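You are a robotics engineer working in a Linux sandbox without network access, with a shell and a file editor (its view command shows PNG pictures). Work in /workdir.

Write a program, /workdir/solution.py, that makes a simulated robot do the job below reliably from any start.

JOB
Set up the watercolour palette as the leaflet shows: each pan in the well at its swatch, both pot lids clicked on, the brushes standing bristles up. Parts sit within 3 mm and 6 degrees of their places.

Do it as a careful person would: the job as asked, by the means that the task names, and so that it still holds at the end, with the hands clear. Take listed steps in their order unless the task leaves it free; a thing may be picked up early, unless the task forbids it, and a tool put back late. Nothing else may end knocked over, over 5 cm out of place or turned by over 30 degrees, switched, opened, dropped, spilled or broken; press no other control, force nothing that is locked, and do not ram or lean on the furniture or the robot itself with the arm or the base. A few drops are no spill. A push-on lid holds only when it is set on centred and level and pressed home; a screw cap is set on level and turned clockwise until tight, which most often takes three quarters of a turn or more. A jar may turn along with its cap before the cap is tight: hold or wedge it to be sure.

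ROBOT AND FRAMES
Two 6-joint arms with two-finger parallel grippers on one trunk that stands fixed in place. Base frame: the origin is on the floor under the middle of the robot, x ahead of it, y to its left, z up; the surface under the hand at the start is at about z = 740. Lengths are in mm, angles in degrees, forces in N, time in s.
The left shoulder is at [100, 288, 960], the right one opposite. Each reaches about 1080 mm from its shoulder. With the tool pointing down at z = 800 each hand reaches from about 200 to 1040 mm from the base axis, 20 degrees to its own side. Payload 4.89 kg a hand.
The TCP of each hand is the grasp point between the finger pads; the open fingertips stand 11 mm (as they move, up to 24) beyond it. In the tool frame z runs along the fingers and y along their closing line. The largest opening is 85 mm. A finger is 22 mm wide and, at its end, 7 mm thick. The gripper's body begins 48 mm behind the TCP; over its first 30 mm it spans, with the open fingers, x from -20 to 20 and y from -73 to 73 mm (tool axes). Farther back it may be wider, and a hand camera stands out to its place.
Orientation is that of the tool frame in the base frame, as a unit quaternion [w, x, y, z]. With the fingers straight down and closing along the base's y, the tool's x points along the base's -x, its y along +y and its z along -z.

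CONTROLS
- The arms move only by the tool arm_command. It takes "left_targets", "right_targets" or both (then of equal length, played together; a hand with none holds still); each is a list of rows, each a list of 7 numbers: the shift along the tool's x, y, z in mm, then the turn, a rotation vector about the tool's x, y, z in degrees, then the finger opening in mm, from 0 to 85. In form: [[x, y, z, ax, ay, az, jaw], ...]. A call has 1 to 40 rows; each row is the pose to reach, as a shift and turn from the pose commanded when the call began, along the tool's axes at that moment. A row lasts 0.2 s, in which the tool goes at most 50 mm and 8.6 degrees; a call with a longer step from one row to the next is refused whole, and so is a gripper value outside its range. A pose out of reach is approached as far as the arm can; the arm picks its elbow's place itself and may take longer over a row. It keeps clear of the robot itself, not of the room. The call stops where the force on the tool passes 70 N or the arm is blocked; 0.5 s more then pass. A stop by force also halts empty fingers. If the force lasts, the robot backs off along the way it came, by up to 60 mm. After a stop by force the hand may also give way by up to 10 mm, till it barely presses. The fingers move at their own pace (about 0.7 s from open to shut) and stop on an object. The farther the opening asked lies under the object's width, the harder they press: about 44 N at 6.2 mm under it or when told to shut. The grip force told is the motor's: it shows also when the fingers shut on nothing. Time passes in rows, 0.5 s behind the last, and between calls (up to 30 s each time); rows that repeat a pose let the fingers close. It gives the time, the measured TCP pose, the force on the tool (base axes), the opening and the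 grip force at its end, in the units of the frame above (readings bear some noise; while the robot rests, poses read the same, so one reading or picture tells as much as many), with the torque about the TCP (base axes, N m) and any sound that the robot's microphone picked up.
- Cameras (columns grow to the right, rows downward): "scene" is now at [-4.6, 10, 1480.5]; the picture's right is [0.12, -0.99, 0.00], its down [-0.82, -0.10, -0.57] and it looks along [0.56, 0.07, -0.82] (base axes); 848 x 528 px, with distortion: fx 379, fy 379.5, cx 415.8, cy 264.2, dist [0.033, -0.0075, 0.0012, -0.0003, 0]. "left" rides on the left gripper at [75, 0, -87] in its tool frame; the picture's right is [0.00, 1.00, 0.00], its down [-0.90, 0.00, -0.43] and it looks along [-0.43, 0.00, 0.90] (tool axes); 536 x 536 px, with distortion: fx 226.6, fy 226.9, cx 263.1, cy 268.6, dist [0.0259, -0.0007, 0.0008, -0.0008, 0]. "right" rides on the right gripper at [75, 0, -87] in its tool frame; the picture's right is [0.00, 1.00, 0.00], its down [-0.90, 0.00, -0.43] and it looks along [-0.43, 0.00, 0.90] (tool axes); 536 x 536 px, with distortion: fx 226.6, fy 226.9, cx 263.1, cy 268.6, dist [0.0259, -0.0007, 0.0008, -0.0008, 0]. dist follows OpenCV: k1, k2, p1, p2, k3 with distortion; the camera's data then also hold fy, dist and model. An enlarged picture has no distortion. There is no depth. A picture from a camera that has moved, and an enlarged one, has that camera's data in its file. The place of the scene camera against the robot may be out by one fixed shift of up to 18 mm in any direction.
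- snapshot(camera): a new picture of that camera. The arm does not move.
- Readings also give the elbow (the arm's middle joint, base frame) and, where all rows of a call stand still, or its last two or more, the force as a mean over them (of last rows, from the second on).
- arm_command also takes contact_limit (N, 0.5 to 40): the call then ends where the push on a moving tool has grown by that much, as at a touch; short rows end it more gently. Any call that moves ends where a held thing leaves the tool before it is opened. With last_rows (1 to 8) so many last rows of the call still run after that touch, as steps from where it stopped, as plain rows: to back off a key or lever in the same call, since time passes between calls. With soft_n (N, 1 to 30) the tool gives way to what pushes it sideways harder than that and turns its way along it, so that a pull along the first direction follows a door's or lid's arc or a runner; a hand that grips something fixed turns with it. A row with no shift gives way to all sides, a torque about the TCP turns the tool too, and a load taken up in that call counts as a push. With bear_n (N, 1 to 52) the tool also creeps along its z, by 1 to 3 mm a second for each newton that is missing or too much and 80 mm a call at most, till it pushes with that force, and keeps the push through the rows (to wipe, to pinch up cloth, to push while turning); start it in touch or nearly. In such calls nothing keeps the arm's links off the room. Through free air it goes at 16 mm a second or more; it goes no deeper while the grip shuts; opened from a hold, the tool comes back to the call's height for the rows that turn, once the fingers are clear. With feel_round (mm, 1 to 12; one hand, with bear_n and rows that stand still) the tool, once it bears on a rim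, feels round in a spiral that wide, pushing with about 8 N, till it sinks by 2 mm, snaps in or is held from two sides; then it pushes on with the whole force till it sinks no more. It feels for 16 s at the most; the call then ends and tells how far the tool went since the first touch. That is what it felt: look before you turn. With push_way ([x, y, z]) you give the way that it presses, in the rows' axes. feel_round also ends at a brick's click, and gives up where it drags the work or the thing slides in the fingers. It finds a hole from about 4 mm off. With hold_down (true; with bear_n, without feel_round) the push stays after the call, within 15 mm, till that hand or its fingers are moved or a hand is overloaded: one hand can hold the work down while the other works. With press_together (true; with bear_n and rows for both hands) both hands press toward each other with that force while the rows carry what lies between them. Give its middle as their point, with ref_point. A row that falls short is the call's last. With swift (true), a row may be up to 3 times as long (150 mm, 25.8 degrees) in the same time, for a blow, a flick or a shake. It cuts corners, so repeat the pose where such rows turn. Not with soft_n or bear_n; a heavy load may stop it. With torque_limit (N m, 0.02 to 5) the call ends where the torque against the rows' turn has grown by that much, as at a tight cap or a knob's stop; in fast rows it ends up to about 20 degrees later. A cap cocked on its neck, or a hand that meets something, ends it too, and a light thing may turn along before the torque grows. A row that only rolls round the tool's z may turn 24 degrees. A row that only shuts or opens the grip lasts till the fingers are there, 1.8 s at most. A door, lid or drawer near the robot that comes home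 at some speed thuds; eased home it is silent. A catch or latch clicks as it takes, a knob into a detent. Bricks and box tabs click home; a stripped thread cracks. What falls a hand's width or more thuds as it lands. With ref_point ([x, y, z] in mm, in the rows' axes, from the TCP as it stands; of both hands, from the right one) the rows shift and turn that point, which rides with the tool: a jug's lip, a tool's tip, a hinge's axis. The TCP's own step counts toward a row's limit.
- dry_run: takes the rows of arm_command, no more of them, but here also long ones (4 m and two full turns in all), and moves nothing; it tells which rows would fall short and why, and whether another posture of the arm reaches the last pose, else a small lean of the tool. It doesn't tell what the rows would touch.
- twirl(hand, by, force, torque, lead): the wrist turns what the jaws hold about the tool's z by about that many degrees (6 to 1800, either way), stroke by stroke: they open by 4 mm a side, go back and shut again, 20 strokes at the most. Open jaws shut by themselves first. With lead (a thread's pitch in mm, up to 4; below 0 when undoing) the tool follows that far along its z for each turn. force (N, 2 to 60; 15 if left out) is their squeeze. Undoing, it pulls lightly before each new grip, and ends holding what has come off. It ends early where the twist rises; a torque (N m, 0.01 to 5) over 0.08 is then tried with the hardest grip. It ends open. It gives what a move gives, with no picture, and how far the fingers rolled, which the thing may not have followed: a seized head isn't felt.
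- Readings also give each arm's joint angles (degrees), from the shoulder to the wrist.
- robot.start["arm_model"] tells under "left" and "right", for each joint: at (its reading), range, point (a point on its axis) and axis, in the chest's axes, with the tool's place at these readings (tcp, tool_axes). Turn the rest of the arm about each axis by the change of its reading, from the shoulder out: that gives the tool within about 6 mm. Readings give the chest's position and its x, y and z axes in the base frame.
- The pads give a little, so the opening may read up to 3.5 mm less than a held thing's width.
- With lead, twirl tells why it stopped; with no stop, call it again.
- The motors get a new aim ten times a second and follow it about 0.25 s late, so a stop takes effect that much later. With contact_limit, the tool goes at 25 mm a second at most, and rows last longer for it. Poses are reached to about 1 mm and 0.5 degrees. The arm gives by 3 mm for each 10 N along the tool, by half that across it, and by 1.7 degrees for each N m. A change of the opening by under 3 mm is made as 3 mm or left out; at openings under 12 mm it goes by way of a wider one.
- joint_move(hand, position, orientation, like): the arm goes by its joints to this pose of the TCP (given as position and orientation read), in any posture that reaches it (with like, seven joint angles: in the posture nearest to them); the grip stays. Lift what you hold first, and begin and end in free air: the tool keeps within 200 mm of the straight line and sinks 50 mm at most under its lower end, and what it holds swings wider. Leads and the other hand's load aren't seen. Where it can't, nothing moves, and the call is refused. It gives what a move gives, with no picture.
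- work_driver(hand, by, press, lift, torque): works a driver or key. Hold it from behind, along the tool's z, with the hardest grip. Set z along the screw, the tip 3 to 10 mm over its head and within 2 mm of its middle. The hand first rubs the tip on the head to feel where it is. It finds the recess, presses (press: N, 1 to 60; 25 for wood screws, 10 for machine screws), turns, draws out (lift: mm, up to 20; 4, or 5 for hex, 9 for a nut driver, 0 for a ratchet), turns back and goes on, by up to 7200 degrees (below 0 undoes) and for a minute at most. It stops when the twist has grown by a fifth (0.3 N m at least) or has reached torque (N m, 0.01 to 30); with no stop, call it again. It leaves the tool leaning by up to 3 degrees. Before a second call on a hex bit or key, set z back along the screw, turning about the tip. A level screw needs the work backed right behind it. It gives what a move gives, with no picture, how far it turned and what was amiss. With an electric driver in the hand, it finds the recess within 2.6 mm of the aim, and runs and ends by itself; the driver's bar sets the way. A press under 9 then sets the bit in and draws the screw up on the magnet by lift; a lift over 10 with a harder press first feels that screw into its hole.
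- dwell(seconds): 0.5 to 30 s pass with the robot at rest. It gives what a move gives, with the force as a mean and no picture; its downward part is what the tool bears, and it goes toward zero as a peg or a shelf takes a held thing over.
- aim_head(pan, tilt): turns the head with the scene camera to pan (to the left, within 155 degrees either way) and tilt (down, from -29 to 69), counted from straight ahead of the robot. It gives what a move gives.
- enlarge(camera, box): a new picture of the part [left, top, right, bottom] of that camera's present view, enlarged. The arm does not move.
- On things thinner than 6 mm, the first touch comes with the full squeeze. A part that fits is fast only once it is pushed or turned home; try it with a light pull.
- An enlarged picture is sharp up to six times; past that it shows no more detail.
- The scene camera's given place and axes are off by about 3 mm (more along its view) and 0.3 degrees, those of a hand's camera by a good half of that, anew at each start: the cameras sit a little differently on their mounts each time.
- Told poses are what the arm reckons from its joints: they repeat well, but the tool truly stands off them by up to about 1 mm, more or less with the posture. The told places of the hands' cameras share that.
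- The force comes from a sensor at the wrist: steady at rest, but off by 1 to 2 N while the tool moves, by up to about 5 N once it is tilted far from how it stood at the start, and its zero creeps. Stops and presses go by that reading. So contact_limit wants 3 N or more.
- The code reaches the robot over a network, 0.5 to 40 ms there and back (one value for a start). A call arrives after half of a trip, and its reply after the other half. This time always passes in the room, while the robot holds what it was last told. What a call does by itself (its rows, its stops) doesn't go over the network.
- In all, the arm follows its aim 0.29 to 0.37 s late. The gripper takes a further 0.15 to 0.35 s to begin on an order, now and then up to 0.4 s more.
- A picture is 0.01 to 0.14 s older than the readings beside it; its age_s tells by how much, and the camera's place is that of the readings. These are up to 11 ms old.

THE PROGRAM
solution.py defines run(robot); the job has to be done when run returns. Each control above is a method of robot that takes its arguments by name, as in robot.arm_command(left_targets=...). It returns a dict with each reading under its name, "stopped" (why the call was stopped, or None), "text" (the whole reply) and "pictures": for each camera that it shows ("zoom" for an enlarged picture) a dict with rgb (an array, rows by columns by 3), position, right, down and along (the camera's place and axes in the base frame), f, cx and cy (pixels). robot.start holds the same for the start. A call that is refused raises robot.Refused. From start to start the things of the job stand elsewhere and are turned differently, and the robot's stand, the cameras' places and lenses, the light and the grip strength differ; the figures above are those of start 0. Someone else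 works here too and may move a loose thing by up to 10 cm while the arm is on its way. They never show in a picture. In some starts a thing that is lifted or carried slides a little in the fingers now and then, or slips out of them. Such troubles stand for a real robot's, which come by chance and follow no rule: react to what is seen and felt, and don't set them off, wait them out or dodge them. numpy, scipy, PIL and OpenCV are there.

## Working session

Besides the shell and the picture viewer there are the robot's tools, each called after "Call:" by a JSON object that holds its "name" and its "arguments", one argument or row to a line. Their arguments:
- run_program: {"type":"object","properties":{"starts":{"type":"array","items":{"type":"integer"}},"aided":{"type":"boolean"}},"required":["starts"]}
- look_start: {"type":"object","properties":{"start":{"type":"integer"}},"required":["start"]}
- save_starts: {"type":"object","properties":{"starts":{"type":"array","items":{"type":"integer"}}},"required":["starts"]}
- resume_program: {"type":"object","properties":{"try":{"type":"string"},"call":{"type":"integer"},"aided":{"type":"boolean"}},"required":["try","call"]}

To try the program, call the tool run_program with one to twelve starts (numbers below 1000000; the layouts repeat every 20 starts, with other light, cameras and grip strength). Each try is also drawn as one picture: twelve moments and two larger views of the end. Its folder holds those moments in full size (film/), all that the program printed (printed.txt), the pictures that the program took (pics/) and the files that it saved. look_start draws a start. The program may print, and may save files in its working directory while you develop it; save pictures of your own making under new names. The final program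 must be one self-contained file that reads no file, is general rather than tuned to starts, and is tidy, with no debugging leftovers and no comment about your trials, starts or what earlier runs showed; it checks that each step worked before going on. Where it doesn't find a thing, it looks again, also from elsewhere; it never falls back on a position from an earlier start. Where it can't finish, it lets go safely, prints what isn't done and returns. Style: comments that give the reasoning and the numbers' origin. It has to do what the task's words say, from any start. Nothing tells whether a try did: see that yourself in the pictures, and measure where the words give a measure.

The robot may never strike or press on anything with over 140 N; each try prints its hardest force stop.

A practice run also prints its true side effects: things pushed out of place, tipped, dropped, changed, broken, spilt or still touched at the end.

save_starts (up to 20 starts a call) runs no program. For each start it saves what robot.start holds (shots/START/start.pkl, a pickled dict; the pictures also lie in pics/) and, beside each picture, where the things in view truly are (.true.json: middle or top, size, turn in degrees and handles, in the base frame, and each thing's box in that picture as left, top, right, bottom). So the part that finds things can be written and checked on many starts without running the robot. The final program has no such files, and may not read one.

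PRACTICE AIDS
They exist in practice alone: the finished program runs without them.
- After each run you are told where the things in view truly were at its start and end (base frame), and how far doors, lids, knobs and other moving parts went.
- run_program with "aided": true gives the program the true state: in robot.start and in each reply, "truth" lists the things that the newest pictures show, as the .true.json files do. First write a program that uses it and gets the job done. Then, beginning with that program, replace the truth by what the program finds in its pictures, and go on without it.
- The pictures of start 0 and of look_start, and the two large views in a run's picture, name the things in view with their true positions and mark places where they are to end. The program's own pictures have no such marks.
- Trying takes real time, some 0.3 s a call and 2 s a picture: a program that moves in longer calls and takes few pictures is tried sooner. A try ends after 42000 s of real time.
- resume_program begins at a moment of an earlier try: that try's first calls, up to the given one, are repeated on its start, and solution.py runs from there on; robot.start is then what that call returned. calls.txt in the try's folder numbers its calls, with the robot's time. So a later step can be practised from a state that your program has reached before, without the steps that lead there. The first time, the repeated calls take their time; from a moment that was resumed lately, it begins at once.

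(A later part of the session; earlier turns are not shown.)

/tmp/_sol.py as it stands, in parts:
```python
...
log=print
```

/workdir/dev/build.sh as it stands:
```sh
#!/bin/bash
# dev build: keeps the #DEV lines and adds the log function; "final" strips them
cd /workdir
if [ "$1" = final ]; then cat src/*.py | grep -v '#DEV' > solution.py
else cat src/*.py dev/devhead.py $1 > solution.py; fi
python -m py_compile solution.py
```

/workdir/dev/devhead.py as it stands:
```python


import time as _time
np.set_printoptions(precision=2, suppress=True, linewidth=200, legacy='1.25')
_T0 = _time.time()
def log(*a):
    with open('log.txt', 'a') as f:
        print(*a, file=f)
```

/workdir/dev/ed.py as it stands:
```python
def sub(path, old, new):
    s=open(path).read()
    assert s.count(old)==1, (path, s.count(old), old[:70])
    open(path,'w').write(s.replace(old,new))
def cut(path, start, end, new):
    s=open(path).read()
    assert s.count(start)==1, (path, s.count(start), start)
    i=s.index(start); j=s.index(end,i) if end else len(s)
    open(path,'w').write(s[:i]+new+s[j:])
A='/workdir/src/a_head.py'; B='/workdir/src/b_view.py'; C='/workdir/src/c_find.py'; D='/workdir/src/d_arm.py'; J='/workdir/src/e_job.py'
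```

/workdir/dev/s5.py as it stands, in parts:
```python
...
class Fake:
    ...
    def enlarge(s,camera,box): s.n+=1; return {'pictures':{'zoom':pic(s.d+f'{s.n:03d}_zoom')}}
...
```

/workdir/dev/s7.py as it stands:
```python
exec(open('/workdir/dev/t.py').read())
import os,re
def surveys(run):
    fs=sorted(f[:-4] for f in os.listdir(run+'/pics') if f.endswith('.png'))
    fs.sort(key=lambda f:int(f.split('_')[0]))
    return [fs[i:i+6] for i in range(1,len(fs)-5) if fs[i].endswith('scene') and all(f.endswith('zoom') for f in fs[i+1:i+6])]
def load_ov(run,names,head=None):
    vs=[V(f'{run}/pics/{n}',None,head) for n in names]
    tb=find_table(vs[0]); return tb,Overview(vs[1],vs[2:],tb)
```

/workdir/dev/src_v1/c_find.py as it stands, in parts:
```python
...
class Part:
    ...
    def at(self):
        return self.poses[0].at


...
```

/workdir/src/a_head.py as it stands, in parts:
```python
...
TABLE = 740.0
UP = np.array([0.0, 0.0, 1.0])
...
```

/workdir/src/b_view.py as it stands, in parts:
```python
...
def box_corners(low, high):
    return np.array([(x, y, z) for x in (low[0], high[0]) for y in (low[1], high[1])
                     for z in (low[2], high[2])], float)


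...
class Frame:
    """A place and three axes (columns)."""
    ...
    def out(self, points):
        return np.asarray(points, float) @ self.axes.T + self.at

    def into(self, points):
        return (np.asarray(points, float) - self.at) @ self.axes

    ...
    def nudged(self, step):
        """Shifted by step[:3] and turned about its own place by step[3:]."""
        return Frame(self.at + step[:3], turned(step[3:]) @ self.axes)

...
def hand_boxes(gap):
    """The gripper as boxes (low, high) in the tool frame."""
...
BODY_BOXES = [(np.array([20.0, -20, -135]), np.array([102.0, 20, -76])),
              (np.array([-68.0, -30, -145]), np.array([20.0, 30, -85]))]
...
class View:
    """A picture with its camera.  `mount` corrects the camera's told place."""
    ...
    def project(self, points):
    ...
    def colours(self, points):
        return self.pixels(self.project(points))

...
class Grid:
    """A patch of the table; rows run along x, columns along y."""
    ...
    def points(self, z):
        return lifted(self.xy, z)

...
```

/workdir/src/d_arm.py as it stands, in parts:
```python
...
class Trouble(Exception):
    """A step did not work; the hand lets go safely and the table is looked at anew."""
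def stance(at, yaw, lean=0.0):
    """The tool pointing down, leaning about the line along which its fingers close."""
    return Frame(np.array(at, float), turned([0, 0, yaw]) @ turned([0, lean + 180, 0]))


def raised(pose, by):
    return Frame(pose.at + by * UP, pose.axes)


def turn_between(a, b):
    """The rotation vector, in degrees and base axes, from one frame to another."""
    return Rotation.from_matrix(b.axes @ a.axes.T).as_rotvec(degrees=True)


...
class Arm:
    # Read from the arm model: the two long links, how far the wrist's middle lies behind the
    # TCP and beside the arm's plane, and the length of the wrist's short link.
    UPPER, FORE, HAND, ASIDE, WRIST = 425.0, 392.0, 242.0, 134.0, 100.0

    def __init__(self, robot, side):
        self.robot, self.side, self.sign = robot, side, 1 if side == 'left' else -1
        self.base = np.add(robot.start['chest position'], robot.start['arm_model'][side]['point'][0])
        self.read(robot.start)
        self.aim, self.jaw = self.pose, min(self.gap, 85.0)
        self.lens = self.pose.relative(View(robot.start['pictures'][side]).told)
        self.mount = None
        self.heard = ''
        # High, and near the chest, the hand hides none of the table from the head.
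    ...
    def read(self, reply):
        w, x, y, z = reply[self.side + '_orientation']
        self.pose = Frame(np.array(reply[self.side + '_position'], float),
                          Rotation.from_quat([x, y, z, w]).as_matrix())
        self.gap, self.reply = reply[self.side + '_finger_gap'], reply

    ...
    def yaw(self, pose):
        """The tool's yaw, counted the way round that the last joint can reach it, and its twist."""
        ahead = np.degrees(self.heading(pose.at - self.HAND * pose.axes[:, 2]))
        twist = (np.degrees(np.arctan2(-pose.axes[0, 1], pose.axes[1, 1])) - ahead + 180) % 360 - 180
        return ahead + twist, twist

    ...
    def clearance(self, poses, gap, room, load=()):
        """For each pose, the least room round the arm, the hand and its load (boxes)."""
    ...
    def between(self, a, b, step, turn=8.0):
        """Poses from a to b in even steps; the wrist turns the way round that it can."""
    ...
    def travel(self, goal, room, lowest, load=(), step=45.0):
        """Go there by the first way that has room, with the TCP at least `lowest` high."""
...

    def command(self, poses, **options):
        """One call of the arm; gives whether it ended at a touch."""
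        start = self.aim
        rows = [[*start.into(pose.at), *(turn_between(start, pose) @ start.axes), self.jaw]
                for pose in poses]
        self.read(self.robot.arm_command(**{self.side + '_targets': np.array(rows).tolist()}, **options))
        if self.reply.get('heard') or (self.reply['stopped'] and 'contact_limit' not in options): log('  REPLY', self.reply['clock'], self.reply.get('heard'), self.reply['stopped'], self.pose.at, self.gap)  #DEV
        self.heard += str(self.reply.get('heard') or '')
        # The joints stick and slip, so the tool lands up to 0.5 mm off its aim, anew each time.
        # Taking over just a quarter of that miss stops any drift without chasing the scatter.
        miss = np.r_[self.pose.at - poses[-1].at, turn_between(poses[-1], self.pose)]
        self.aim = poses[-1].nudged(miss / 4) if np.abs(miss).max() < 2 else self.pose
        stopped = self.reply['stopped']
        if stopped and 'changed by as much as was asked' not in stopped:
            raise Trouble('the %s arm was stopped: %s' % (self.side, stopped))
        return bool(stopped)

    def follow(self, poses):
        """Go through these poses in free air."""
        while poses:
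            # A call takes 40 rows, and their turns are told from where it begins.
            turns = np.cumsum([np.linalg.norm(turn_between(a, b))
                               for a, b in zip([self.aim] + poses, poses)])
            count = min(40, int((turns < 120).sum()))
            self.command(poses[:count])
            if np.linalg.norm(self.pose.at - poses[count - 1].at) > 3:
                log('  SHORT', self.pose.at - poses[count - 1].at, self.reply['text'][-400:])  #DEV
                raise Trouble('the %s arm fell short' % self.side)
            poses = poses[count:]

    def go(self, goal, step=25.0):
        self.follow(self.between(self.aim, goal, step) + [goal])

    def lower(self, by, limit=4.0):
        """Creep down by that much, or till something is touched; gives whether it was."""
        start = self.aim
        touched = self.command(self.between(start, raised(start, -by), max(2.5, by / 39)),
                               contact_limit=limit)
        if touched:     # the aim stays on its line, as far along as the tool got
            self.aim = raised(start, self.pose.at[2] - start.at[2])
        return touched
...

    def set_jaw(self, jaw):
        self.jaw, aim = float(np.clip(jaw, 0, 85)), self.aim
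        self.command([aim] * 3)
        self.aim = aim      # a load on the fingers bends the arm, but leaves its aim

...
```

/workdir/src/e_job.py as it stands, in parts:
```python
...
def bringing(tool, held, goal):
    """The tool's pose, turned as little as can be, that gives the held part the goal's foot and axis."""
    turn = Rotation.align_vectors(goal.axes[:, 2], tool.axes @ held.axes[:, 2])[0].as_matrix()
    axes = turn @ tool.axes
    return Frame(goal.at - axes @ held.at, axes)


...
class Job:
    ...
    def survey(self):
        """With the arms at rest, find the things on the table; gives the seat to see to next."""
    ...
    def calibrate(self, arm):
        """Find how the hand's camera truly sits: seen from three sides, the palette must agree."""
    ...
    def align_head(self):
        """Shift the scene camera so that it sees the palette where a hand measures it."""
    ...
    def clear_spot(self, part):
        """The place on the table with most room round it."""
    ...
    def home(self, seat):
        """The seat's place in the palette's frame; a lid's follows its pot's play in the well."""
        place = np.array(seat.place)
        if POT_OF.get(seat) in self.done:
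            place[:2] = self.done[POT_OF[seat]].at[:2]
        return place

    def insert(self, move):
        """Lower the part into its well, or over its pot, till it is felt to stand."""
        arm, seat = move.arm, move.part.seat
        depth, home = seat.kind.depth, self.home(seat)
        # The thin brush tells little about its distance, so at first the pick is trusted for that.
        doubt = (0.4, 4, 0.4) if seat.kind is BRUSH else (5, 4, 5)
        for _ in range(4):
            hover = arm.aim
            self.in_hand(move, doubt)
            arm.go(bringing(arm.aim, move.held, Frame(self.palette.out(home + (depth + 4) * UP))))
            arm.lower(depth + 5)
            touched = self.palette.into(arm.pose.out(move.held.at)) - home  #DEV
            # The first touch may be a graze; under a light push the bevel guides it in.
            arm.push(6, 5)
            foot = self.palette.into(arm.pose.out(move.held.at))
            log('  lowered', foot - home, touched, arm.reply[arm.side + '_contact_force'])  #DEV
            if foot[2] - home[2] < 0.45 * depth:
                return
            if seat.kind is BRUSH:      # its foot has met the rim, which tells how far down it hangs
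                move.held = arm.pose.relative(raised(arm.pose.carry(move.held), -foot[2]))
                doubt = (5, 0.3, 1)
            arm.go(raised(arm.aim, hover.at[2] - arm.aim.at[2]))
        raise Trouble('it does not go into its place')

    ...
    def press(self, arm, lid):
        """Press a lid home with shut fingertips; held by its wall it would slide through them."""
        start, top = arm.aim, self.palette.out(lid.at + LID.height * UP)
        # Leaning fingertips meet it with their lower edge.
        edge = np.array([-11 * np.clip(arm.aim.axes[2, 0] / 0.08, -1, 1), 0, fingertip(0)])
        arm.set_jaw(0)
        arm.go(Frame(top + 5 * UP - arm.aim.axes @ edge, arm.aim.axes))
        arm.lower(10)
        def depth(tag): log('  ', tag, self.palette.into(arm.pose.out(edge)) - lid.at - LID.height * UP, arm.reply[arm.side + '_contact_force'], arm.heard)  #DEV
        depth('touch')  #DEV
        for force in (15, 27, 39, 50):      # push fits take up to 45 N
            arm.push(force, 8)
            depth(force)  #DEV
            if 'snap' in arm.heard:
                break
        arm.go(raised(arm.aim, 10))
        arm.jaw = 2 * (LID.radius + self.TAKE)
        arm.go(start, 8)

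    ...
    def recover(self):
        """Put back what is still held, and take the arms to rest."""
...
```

```bash
cd /workdir && cat > dev/b5.py <<'E'
exec(open('/workdir/dev/s7.py').read())
run='/workdir/runs/021_start10'
sv=[s for s in surveys(run)]
print([(i,s[0]) for i,s in enumerate(sv)])
ims=[]
for i in (7,-1):
    tb,ov=load_ov(run,sv[i])
    g=Grid((490,-50),(710,380),0.4)
    ims.append(ov.colours(g.points(765))[::-1,::-1].astype(np.uint8))
Image.fromarray(np.vstack(ims)).save('/workdir/v/a.png')
E
python dev/b5.py; grep "head shift" runs/021_start10/log.txt
```

```text
[(0, '003_scene'), (1, '018_scene'), (2, '024_scene'), (3, '050_scene'), (4, '075_scene'), (5, '100_scene'), (6, '125_scene'), (7, '143_scene'), (8, '162_scene'), (9, '183_scene'), (10, '201_scene'), (11, '219_scene'), (12, '237_scene'), (13, '261_scene'), (14, '285_scene'), (15, '308_scene'), (16, '325_scene'), (17, '369_scene'), (18, '413_scene'), (19, '435_scene'), (20, '457_scene'), (21, '478_scene'), (22, '499_scene'), (23, '514_scene'), (24, '535_scene'), (25, '556_scene'), (26, '577_scene'), (27, '605_scene'), (28, '626_scene'), (29, '656_scene'), (30, '677_scene'), (31, '698_scene'), (32, '719_scene'), (33, '740_scene'), (34, '761_scene'), (35, '803_scene'), (36, '824_scene'), (37, '845_scene'), (38, '854_scene')]
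head shift [ 1.25 13.37  1.99]
```

View /workdir/v/a.png

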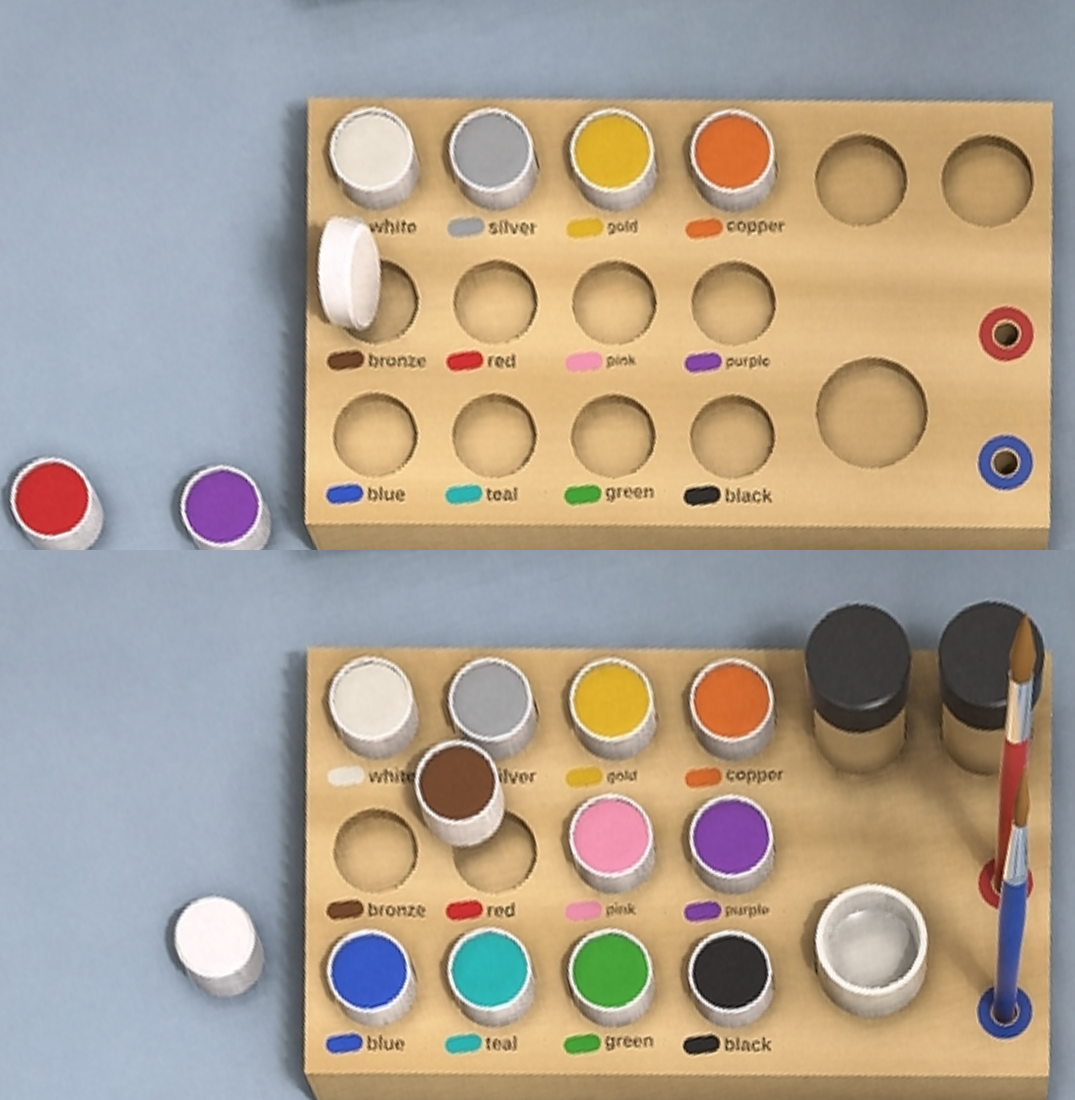

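```bash
cd /workdir && python - <<'E'
exec(open('/workdir/dev/ed.py').read())
cut(D,"    def command(self, poses, **options):","    def set_jaw",
'''    def command(self, poses, **options):
        """One call of the arm; gives whether it ended at a touch."""
        start = self.aim
        rows = [[*start.into(pose.at), *(turn_between(start, pose) @ start.axes), self.jaw]
                for pose in poses]
        self.read(self.robot.arm_command(**{self.side + '_targets': np.array(rows).tolist()}, **options))
        stopped = self.reply['stopped']
        if self.reply.get('heard') or (stopped and 'contact_limit' not in options): log('  REPLY', self.reply['clock'], self.reply.get('heard'), stopped, self.pose.at, self.gap)  #DEV
        self.heard += str(self.reply.get('heard') or '')
        # The joints stick and slip, so the tool lands up to 0.5 mm off its aim, anew each time.
        # Taking over just a quarter of that miss stops any drift without chasing the scatter.
        miss = np.r_[self.pose.at - poses[-1].at, turn_between(poses[-1], self.pose)]
        self.aim = self.pose if stopped else poses[-1].nudged(np.clip(miss, -2, 2) / 4)
        if stopped and 'changed by as much as was asked' not in stopped:
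            raise Trouble('the %s arm was stopped: %s' % (self.side, stopped))
        return bool(stopped)

    def follow(self, poses):
        """Go through these poses in free air."""
        goal = poses[-1]
        while poses:
            # A call takes 40 rows, and their turns are told from where it begins.
            turns = np.cumsum([np.linalg.norm(turn_between(a, b))
                               for a, b in zip([self.aim] + poses, poses)])
            count = min(40, int((turns < 120).sum()))
            self.command(poses[:count])
            poses = poses[count:]
        if np.linalg.norm(self.pose.at - goal.at) > 2:
            # Rows count from the aim, which is known only roughly: feel along the rest of the way.
            log('  SHORT', self.pose.at - goal.at, self.reply[self.side + '_contact_force'])  #DEV
            self.aim = Frame(self.pose.at, self.aim.axes)
            touched = self.command(self.between(self.aim, goal, 5.0)[:40], contact_limit=5)
            if touched or np.linalg.norm(self.pose.at - goal.at) > 3:
                raise Trouble('the %s arm fell short' % self.side)

    def go(self, goal, step=25.0):
        self.follow(self.between(self.aim, goal, step) + [goal])

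    def lower(self, by):
        """Creep down by that much, or till something is touched; gives whether it was."""
        start = self.aim
        touched = self.command(self.between(start, raised(start, -by), max(2.5, by / 39)), contact_limit=4)
        if touched:     # the aim stays on its line, as far along as the tool got
            self.aim = raised(start, self.pose.at[2] - start.at[2])
        return touched

    def push(self, force, rows):
        """Press straight down with that force; gives the pose at which the push would cease."""
        start = self.aim
        self.command([start] * rows, bear_n=force, push_way=(-UP @ start.axes).tolist())
        level = raised(start, self.pose.at[2] - start.at[2])
        self.aim = raised(level, -self.GIVE * force)
        return level

''')
sub(D,"""425.0, 392.0, 242.0, 134.0, 100.0
""","""425.0, 392.0, 242.0, 134.0, 100.0
    GIVE = 0.53     # how far the aim lies under a tool that presses, for each newton (measured)
""")
sub(J,"""            arm.go(bringing(arm.aim, move.held, Frame(self.palette.out(home + (depth + 4) * UP))))
            arm.lower(depth + 5)
            touched = self.palette.into(arm.pose.out(move.held.at)) - home  #DEV
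            # The first touch may be a graze; under a light push the bevel guides it in.
            arm.push(6, 5)
""","""            arm.go(bringing(arm.aim, move.held, Frame(self.palette.out(home + (depth + 12) * UP))))
            arm.lower(depth + 13)
            touched = self.palette.into(arm.pose.out(move.held.at)) - home  #DEV
            if self.palette.into(arm.pose.out(move.held.at))[2] < home[2] + depth + 1.5:
                arm.go(arm.push(6, 5))      # that may be a mere graze, from which its bevel guides it in
""")
sub(J,"""            arm.push(force, 8)
""","""            level = arm.push(force, 8)
""")
sub(J,"arm.go(raised(arm.aim, 10))","arm.go(raised(level, 12), 12)")
E
cat > dev/xl.py <<'E'
DEV_SEATS = []
def run(robot):
    job = Job(robot); job.recover(); job.align_head(); job.survey()
    arm = job.arms[1]
    spot = job.clear_spot(job.parts[0]); log('spot', spot)
    job.calibrate(arm)
    arm.jaw = 33
    for lean in (30, 38, 44, 50, 56, -40, -48, -54, -60, -66):
        room = job.room(arm)
        poses = [stance(spot, yaw, lean) for yaw in range(0, 360, 15)]
        poses = [raised(Frame(p.at - p.axes @ (0, 0, 23), p.axes), 45) for p in poses]
        c = np.minimum(arm.clearance([raised(p, 0) for p in poses], 33, room), 60) - 0.1 * np.abs([arm.yaw(p)[1] for p in poses])
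        p = poses[c.argmax()]
        try:
            arm.travel(p, room, 925)
            arm.set_jaw(33)
            t = arm.lower(45)
            low = lambda boxes: min(arm.pose.out(box_corners(*b))[:, 2].min() for b in boxes) - TABLE
            log(lean, arm.yaw(p), round(c.max()), t, 'finger', round(low(hand_boxes(33)), 1), 'camera', round(low(BODY_BOXES[:1]), 1), 'case', round(low(BODY_BOXES[1:]), 1), arm.reply['right_contact_force'])
            robot.enlarge(camera='scene', box=np.r_[View(robot.start['pictures']['scene']).project(arm.pose.at) - 90, View(robot.start['pictures']['scene']).project(arm.pose.at) + 90].astype(int).tolist())
            arm.go(raised(arm.aim, 100))
        except Trouble as e:
            log(lean, e)
E
dev/build.sh dev/xl.py
```

```text
(no output)
```

Call:
{"name": "run_program", "arguments": {
  "starts": [1]
}}

```text
start 1: the program ran to its end; ended at 138 s after 79 calls; force stops 0; side effects: paint holder is still touched; picture: runs/022_start1/film.png
truly, at the start (base frame, mm): wooden palette middle [760.0, 131.0, 751.0], turned -89.0 degrees; deep white pan middle [568.0, 380.0, 746.0], turned -98.0 degrees; deep silver pan middle [558.0, 167.0, 746.0], turned 34.0 degrees; deep gold pan middle [594.0, 314.0, 746.0], turned -121.0 degrees; deep copper pan middle [813.0, 345.0, 746.0], turned -87.0 degrees; deep bronze pan middle [623.0, 161.0, 746.0], turned 13.0 degrees; deep red pan middle [634.0, 417.0, 746.0], turned -102.0 degrees; deep pink pan middle [588.0, 233.0, 746.0], turned -83.0 degrees; deep purple pan middle [719.0, 327.0, 746.0], turned 9.0 degrees; deep blue pan middle [632.0, 41.0, 746.0], turned -7.0 degrees; deep teal pan middle [660.0, 325.0, 746.0], turned -88.0 degrees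; deep green pan middle [634.0, 470.0, 746.0], turned -89.0 degrees; deep black pan middle [822.0, 397.0, 746.0], turned -6.0 degrees; steel water pot middle [789.0, -94.0, 757.0], turned -156.0 degrees; steel water pot middle [674.0, -79.0, 757.0], turned 93.0 degrees; mixing dish middle [614.0, -27.0, 748.0], turned 9.0 degrees
truly, at the end (base frame, mm): wooden palette middle [760.0, 131.0, 751.0], turned -89.0 degrees; deep white pan middle [568.0, 380.0, 746.0], turned -98.0 degrees; deep silver pan middle [558.0, 167.0, 746.0], turned 34.0 degrees; deep gold pan middle [594.0, 314.0, 746.0], turned -121.0 degrees; deep copper pan middle [813.0, 345.0, 746.0], turned -87.0 degrees; deep bronze pan middle [623.0, 161.0, 746.0], turned 13.0 degrees; deep red pan middle [634.0, 417.0, 746.0], turned -102.0 degrees; deep pink pan middle [588.0, 233.0, 746.0], turned -83.0 degrees; deep purple pan middle [719.0, 327.0, 746.0], turned 9.0 degrees; deep blue pan middle [632.0, 41.0, 746.0], turned -7.0 degrees; deep teal pan middle [660.0, 325.0, 746.0], turned -88.0 degrees; deep green pan middle [634.0, 470.0, 746.0], turned -89.0 degrees; deep black pan middle [822.0, 397.0, 746.0], turned -6.0 degrees; steel water pot middle [789.0, -94.0, 757.0], turned -156.0 degrees; steel water pot middle [674.0, -81.0, 757.0], turned 92.0 degrees; mixing dish middle [614.0, -27.0, 748.0], turned 9.0 degrees
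```

```bash
cd /workdir; cat runs/022_start1/log.txt | head -80; wc -l src/*.py; cat dev/build.sh; cat dev/xall.py; cat dev/xl.py
```

```text
survey palette [775.52 135.65 762.09] -88.86 1.0 leaflet [921.73 209.12 740.  ] block [ 609.87 -159.8   767.  ] 0.69
  route 3 z 1150 925 least 43.8 ends 43.8
  palette [759.2  129.73 760.24] [ -89.06    0.1     0.97 1068.  ]
  route 3 z 925 925 least 146.0 ends 146.0
  palette [760.85 129.57 759.82] [ -89.04    0.03    0.98 1070.  ]
  route 3 z 925 925 least 145.9 ends 145.9
  palette [761.93 130.63 759.79] [ -89.04    0.17    0.99 1072.  ]
calibrated left [  1.33   0.85  -2.04   0.09   0.04  -0.02 -15.19  -4.63  -0.15] 1.02
  route 3 z 925 1150 least 43.8 ends 43.8
head shift [-15.29  -4.67  -0.01]
survey palette [760.26 131.03 761.9 ] -88.86 1.0 leaflet [906.28 201.05 740.  ] block [ 594.58 -164.64  767.  ] 0.66
brush cost red brush [754.89  -1.1  744.  ] 0.6
brush cost blue brush [702.9   -2.14 744.  ] 0.6
cost [0.2  0.19 0.15 0.14 0.16 0.17 0.1  0.14 0.11 0.15 0.15 0.16 0.15 0.17 0.18 0.15 0.23]
brush cost red brush [ 567.07 -169.89  747.01] 0.13574274515686852
brush cost red brush [ 622.07 -159.37  746.98] 0.6
brush cost red brush [754.89  -1.1  744.  ] 0.6
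brush cost red brush [702.9   -2.14 744.  ] 0.47195522591307454
brush cost blue brush [ 567.07 -169.89  747.01] 0.5873547699925522
brush cost blue brush [ 622.07 -159.37  746.98] 0.053185672648255855
brush cost blue brush [754.89  -1.1  744.  ] 0.6
brush cost blue brush [702.9   -2.14 744.  ] 0.6
spot [ 952. -130.  740.]
  route 3 z 1150 925 least 113.7 ends 113.7
  palette [759.63 132.09 763.85] [-89.1    0.09   1.   853.  ]
  route 3 z 925 925 least 169.3 ends 169.3
  palette [759.97 130.38 764.08] [-89.09   0.04   1.   856.  ]
  route 3 z 925 925 least 169.3 ends 169.3
  palette [761.21 130.18 764.  ] [-89.11   0.21   0.99 985.  ]
calibrated right [ 0.66  0.02  2.31 -0.01  0.06  0.01  0.69  0.53 -0.23] 1.82
  route 3 z 925 925 least 69.4 ends 34.8
30 (165.0, 151.2916596922169) 20 True finger 1.2 camera 102.4 case 65.9 [-0.6, 0.9, 0.6]
  route 3 z 925 925 least 64.5 ends 25.5
38 (150.00000000000003, 132.87154718420197) 12 True finger 1.2 camera 98.3 case 51.1 [-0.3, 0.8, 1.6]
  route 3 z 925 925 least 64.7 ends 26.8
44 (165.0, 149.46274950099087) 12 True finger 1.4 camera 94.2 case 39.6 [-0.6, 0.6, 2.1]
  route 3 z 925 925 least 76.9 ends 26.1
50 (165.0, 148.74108507880334) 11 True finger 1.2 camera 88.5 case 26.9 [0.2, 1.2, 1.9]
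  route 3 z 925 925 least 70.0 ends 20.2
56 (150.0, 129.8758856845406) 7 False finger 8.7 camera 88.9 case 20.1 [-0.7, 0.5, 0.4]
  REPLY 87.0 None stopped in row 2 (right hand): the arm was blocked (forearm on something outside); the commanded pose is now the measured one [ 938.6 -116.7  770.4] 33.1
56 the right arm was stopped: stopped in row 2 (right hand): the arm was blocked (forearm on something outside); the commanded pose is now the measured one
  route 4 z 925 925 least 20.0 ends -2.3
  SHORT [ 0.08 -1.03 -2.52] [-1.1, 0.7, 1.6]
-40 (-15.000000000000002, -30.030584092730095) 20 True finger 1.3 camera 19.3 case 78.6 [-0.6, 1.0, 1.6]
  route 3 z 925 925 least 71.0 ends 13.4
-48 (-30.00000000000001, -48.88810680175226) 9 True finger 1.3 camera 0.3 case 67.1 [0.2, 1.4, 1.3]
  route 3 z 925 925 least 70.3 ends -1.3
-54 (-30.000000000000032, -49.83233806898156) -6 True finger 1.1 camera -14.3 case 57.3 [-0.2, 0.9, 1.2]
  route 3 z 925 925 least 8.1 ends -15.8
-60 the right arm was stopped: stopped in row 15 (right hand): the arm was blocked (forearm on something outside); the commanded pose is now the measured one
  route 3 z 925 925 least -5.0 ends -29.9
  REPLY 137.8 None stopped in row 12 (right hand): the arm was blocked (forearm on something outside); the commanded pose is now the measured one [ 931.9 -129.9  806.8] 33.1
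-66 the right arm was stopped: stopped in row 12 (right hand): the arm was blocked (forearm on something outside); the commanded pose is now the measured one
   76 src/a_head.py
  385 src/b_view.py
  323 src/c_find.py
  235 src/d_arm.py
  592 src/e_job.py
 1611 total
#!/bin/bash
# dev build: keeps the #DEV lines and adds the log function; "final" strips them
cd /workdir
if [ "$1" = final ]; then cat src/*.py | grep -v '#DEV' > solution.py
else cat src/*.py dev/devhead.py $1 > solution.py; fi
python -m py_compile solution.py
DEV_SEATS = SEATS
DEV_TRIES = 4
DEV_SEATS = []
def run(robot):
    job = Job(robot); job.recover(); job.align_head(); job.survey()
    arm = job.arms[1]
    spot = job.clear_spot(job.parts[0]); log('spot', spot)
    job.calibrate(arm)
    arm.jaw = 33
    for lean in (30, 38, 44, 50, 56, -40, -48, -54, -60, -66):
        room = job.room(arm)
        poses = [stance(spot, yaw, lean) for yaw in range(0, 360, 15)]
        poses = [raised(Frame(p.at - p.axes @ (0, 0, 23), p.axes), 45) for p in poses]
        c = np.minimum(arm.clearance([raised(p, 0) for p in poses], 33, room), 60) - 0.1 * np.abs([arm.yaw(p)[1] for p in poses])
        p = poses[c.argmax()]
        try:
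            arm.travel(p, room, 925)
            arm.set_jaw(33)
            t = arm.lower(45)
            low = lambda boxes: min(arm.pose.out(box_corners(*b))[:, 2].min() for b in boxes) - TABLE
            log(lean, arm.yaw(p), round(c.max()), t, 'finger', round(low(hand_boxes(33)), 1), 'camera', round(low(BODY_BOXES[:1]), 1), 'case', round(low(BODY_BOXES[1:]), 1), arm.reply['right_contact_force'])
            robot.enlarge(camera='scene', box=np.r_[View(robot.start['pictures']['scene']).project(arm.pose.at) - 90, View(robot.start['pictures']['scene']).project(arm.pose.at) + 90].astype(int).tolist())
            arm.go(raised(arm.aim, 100))
        except Trouble as e:
            log(lean, e)
```

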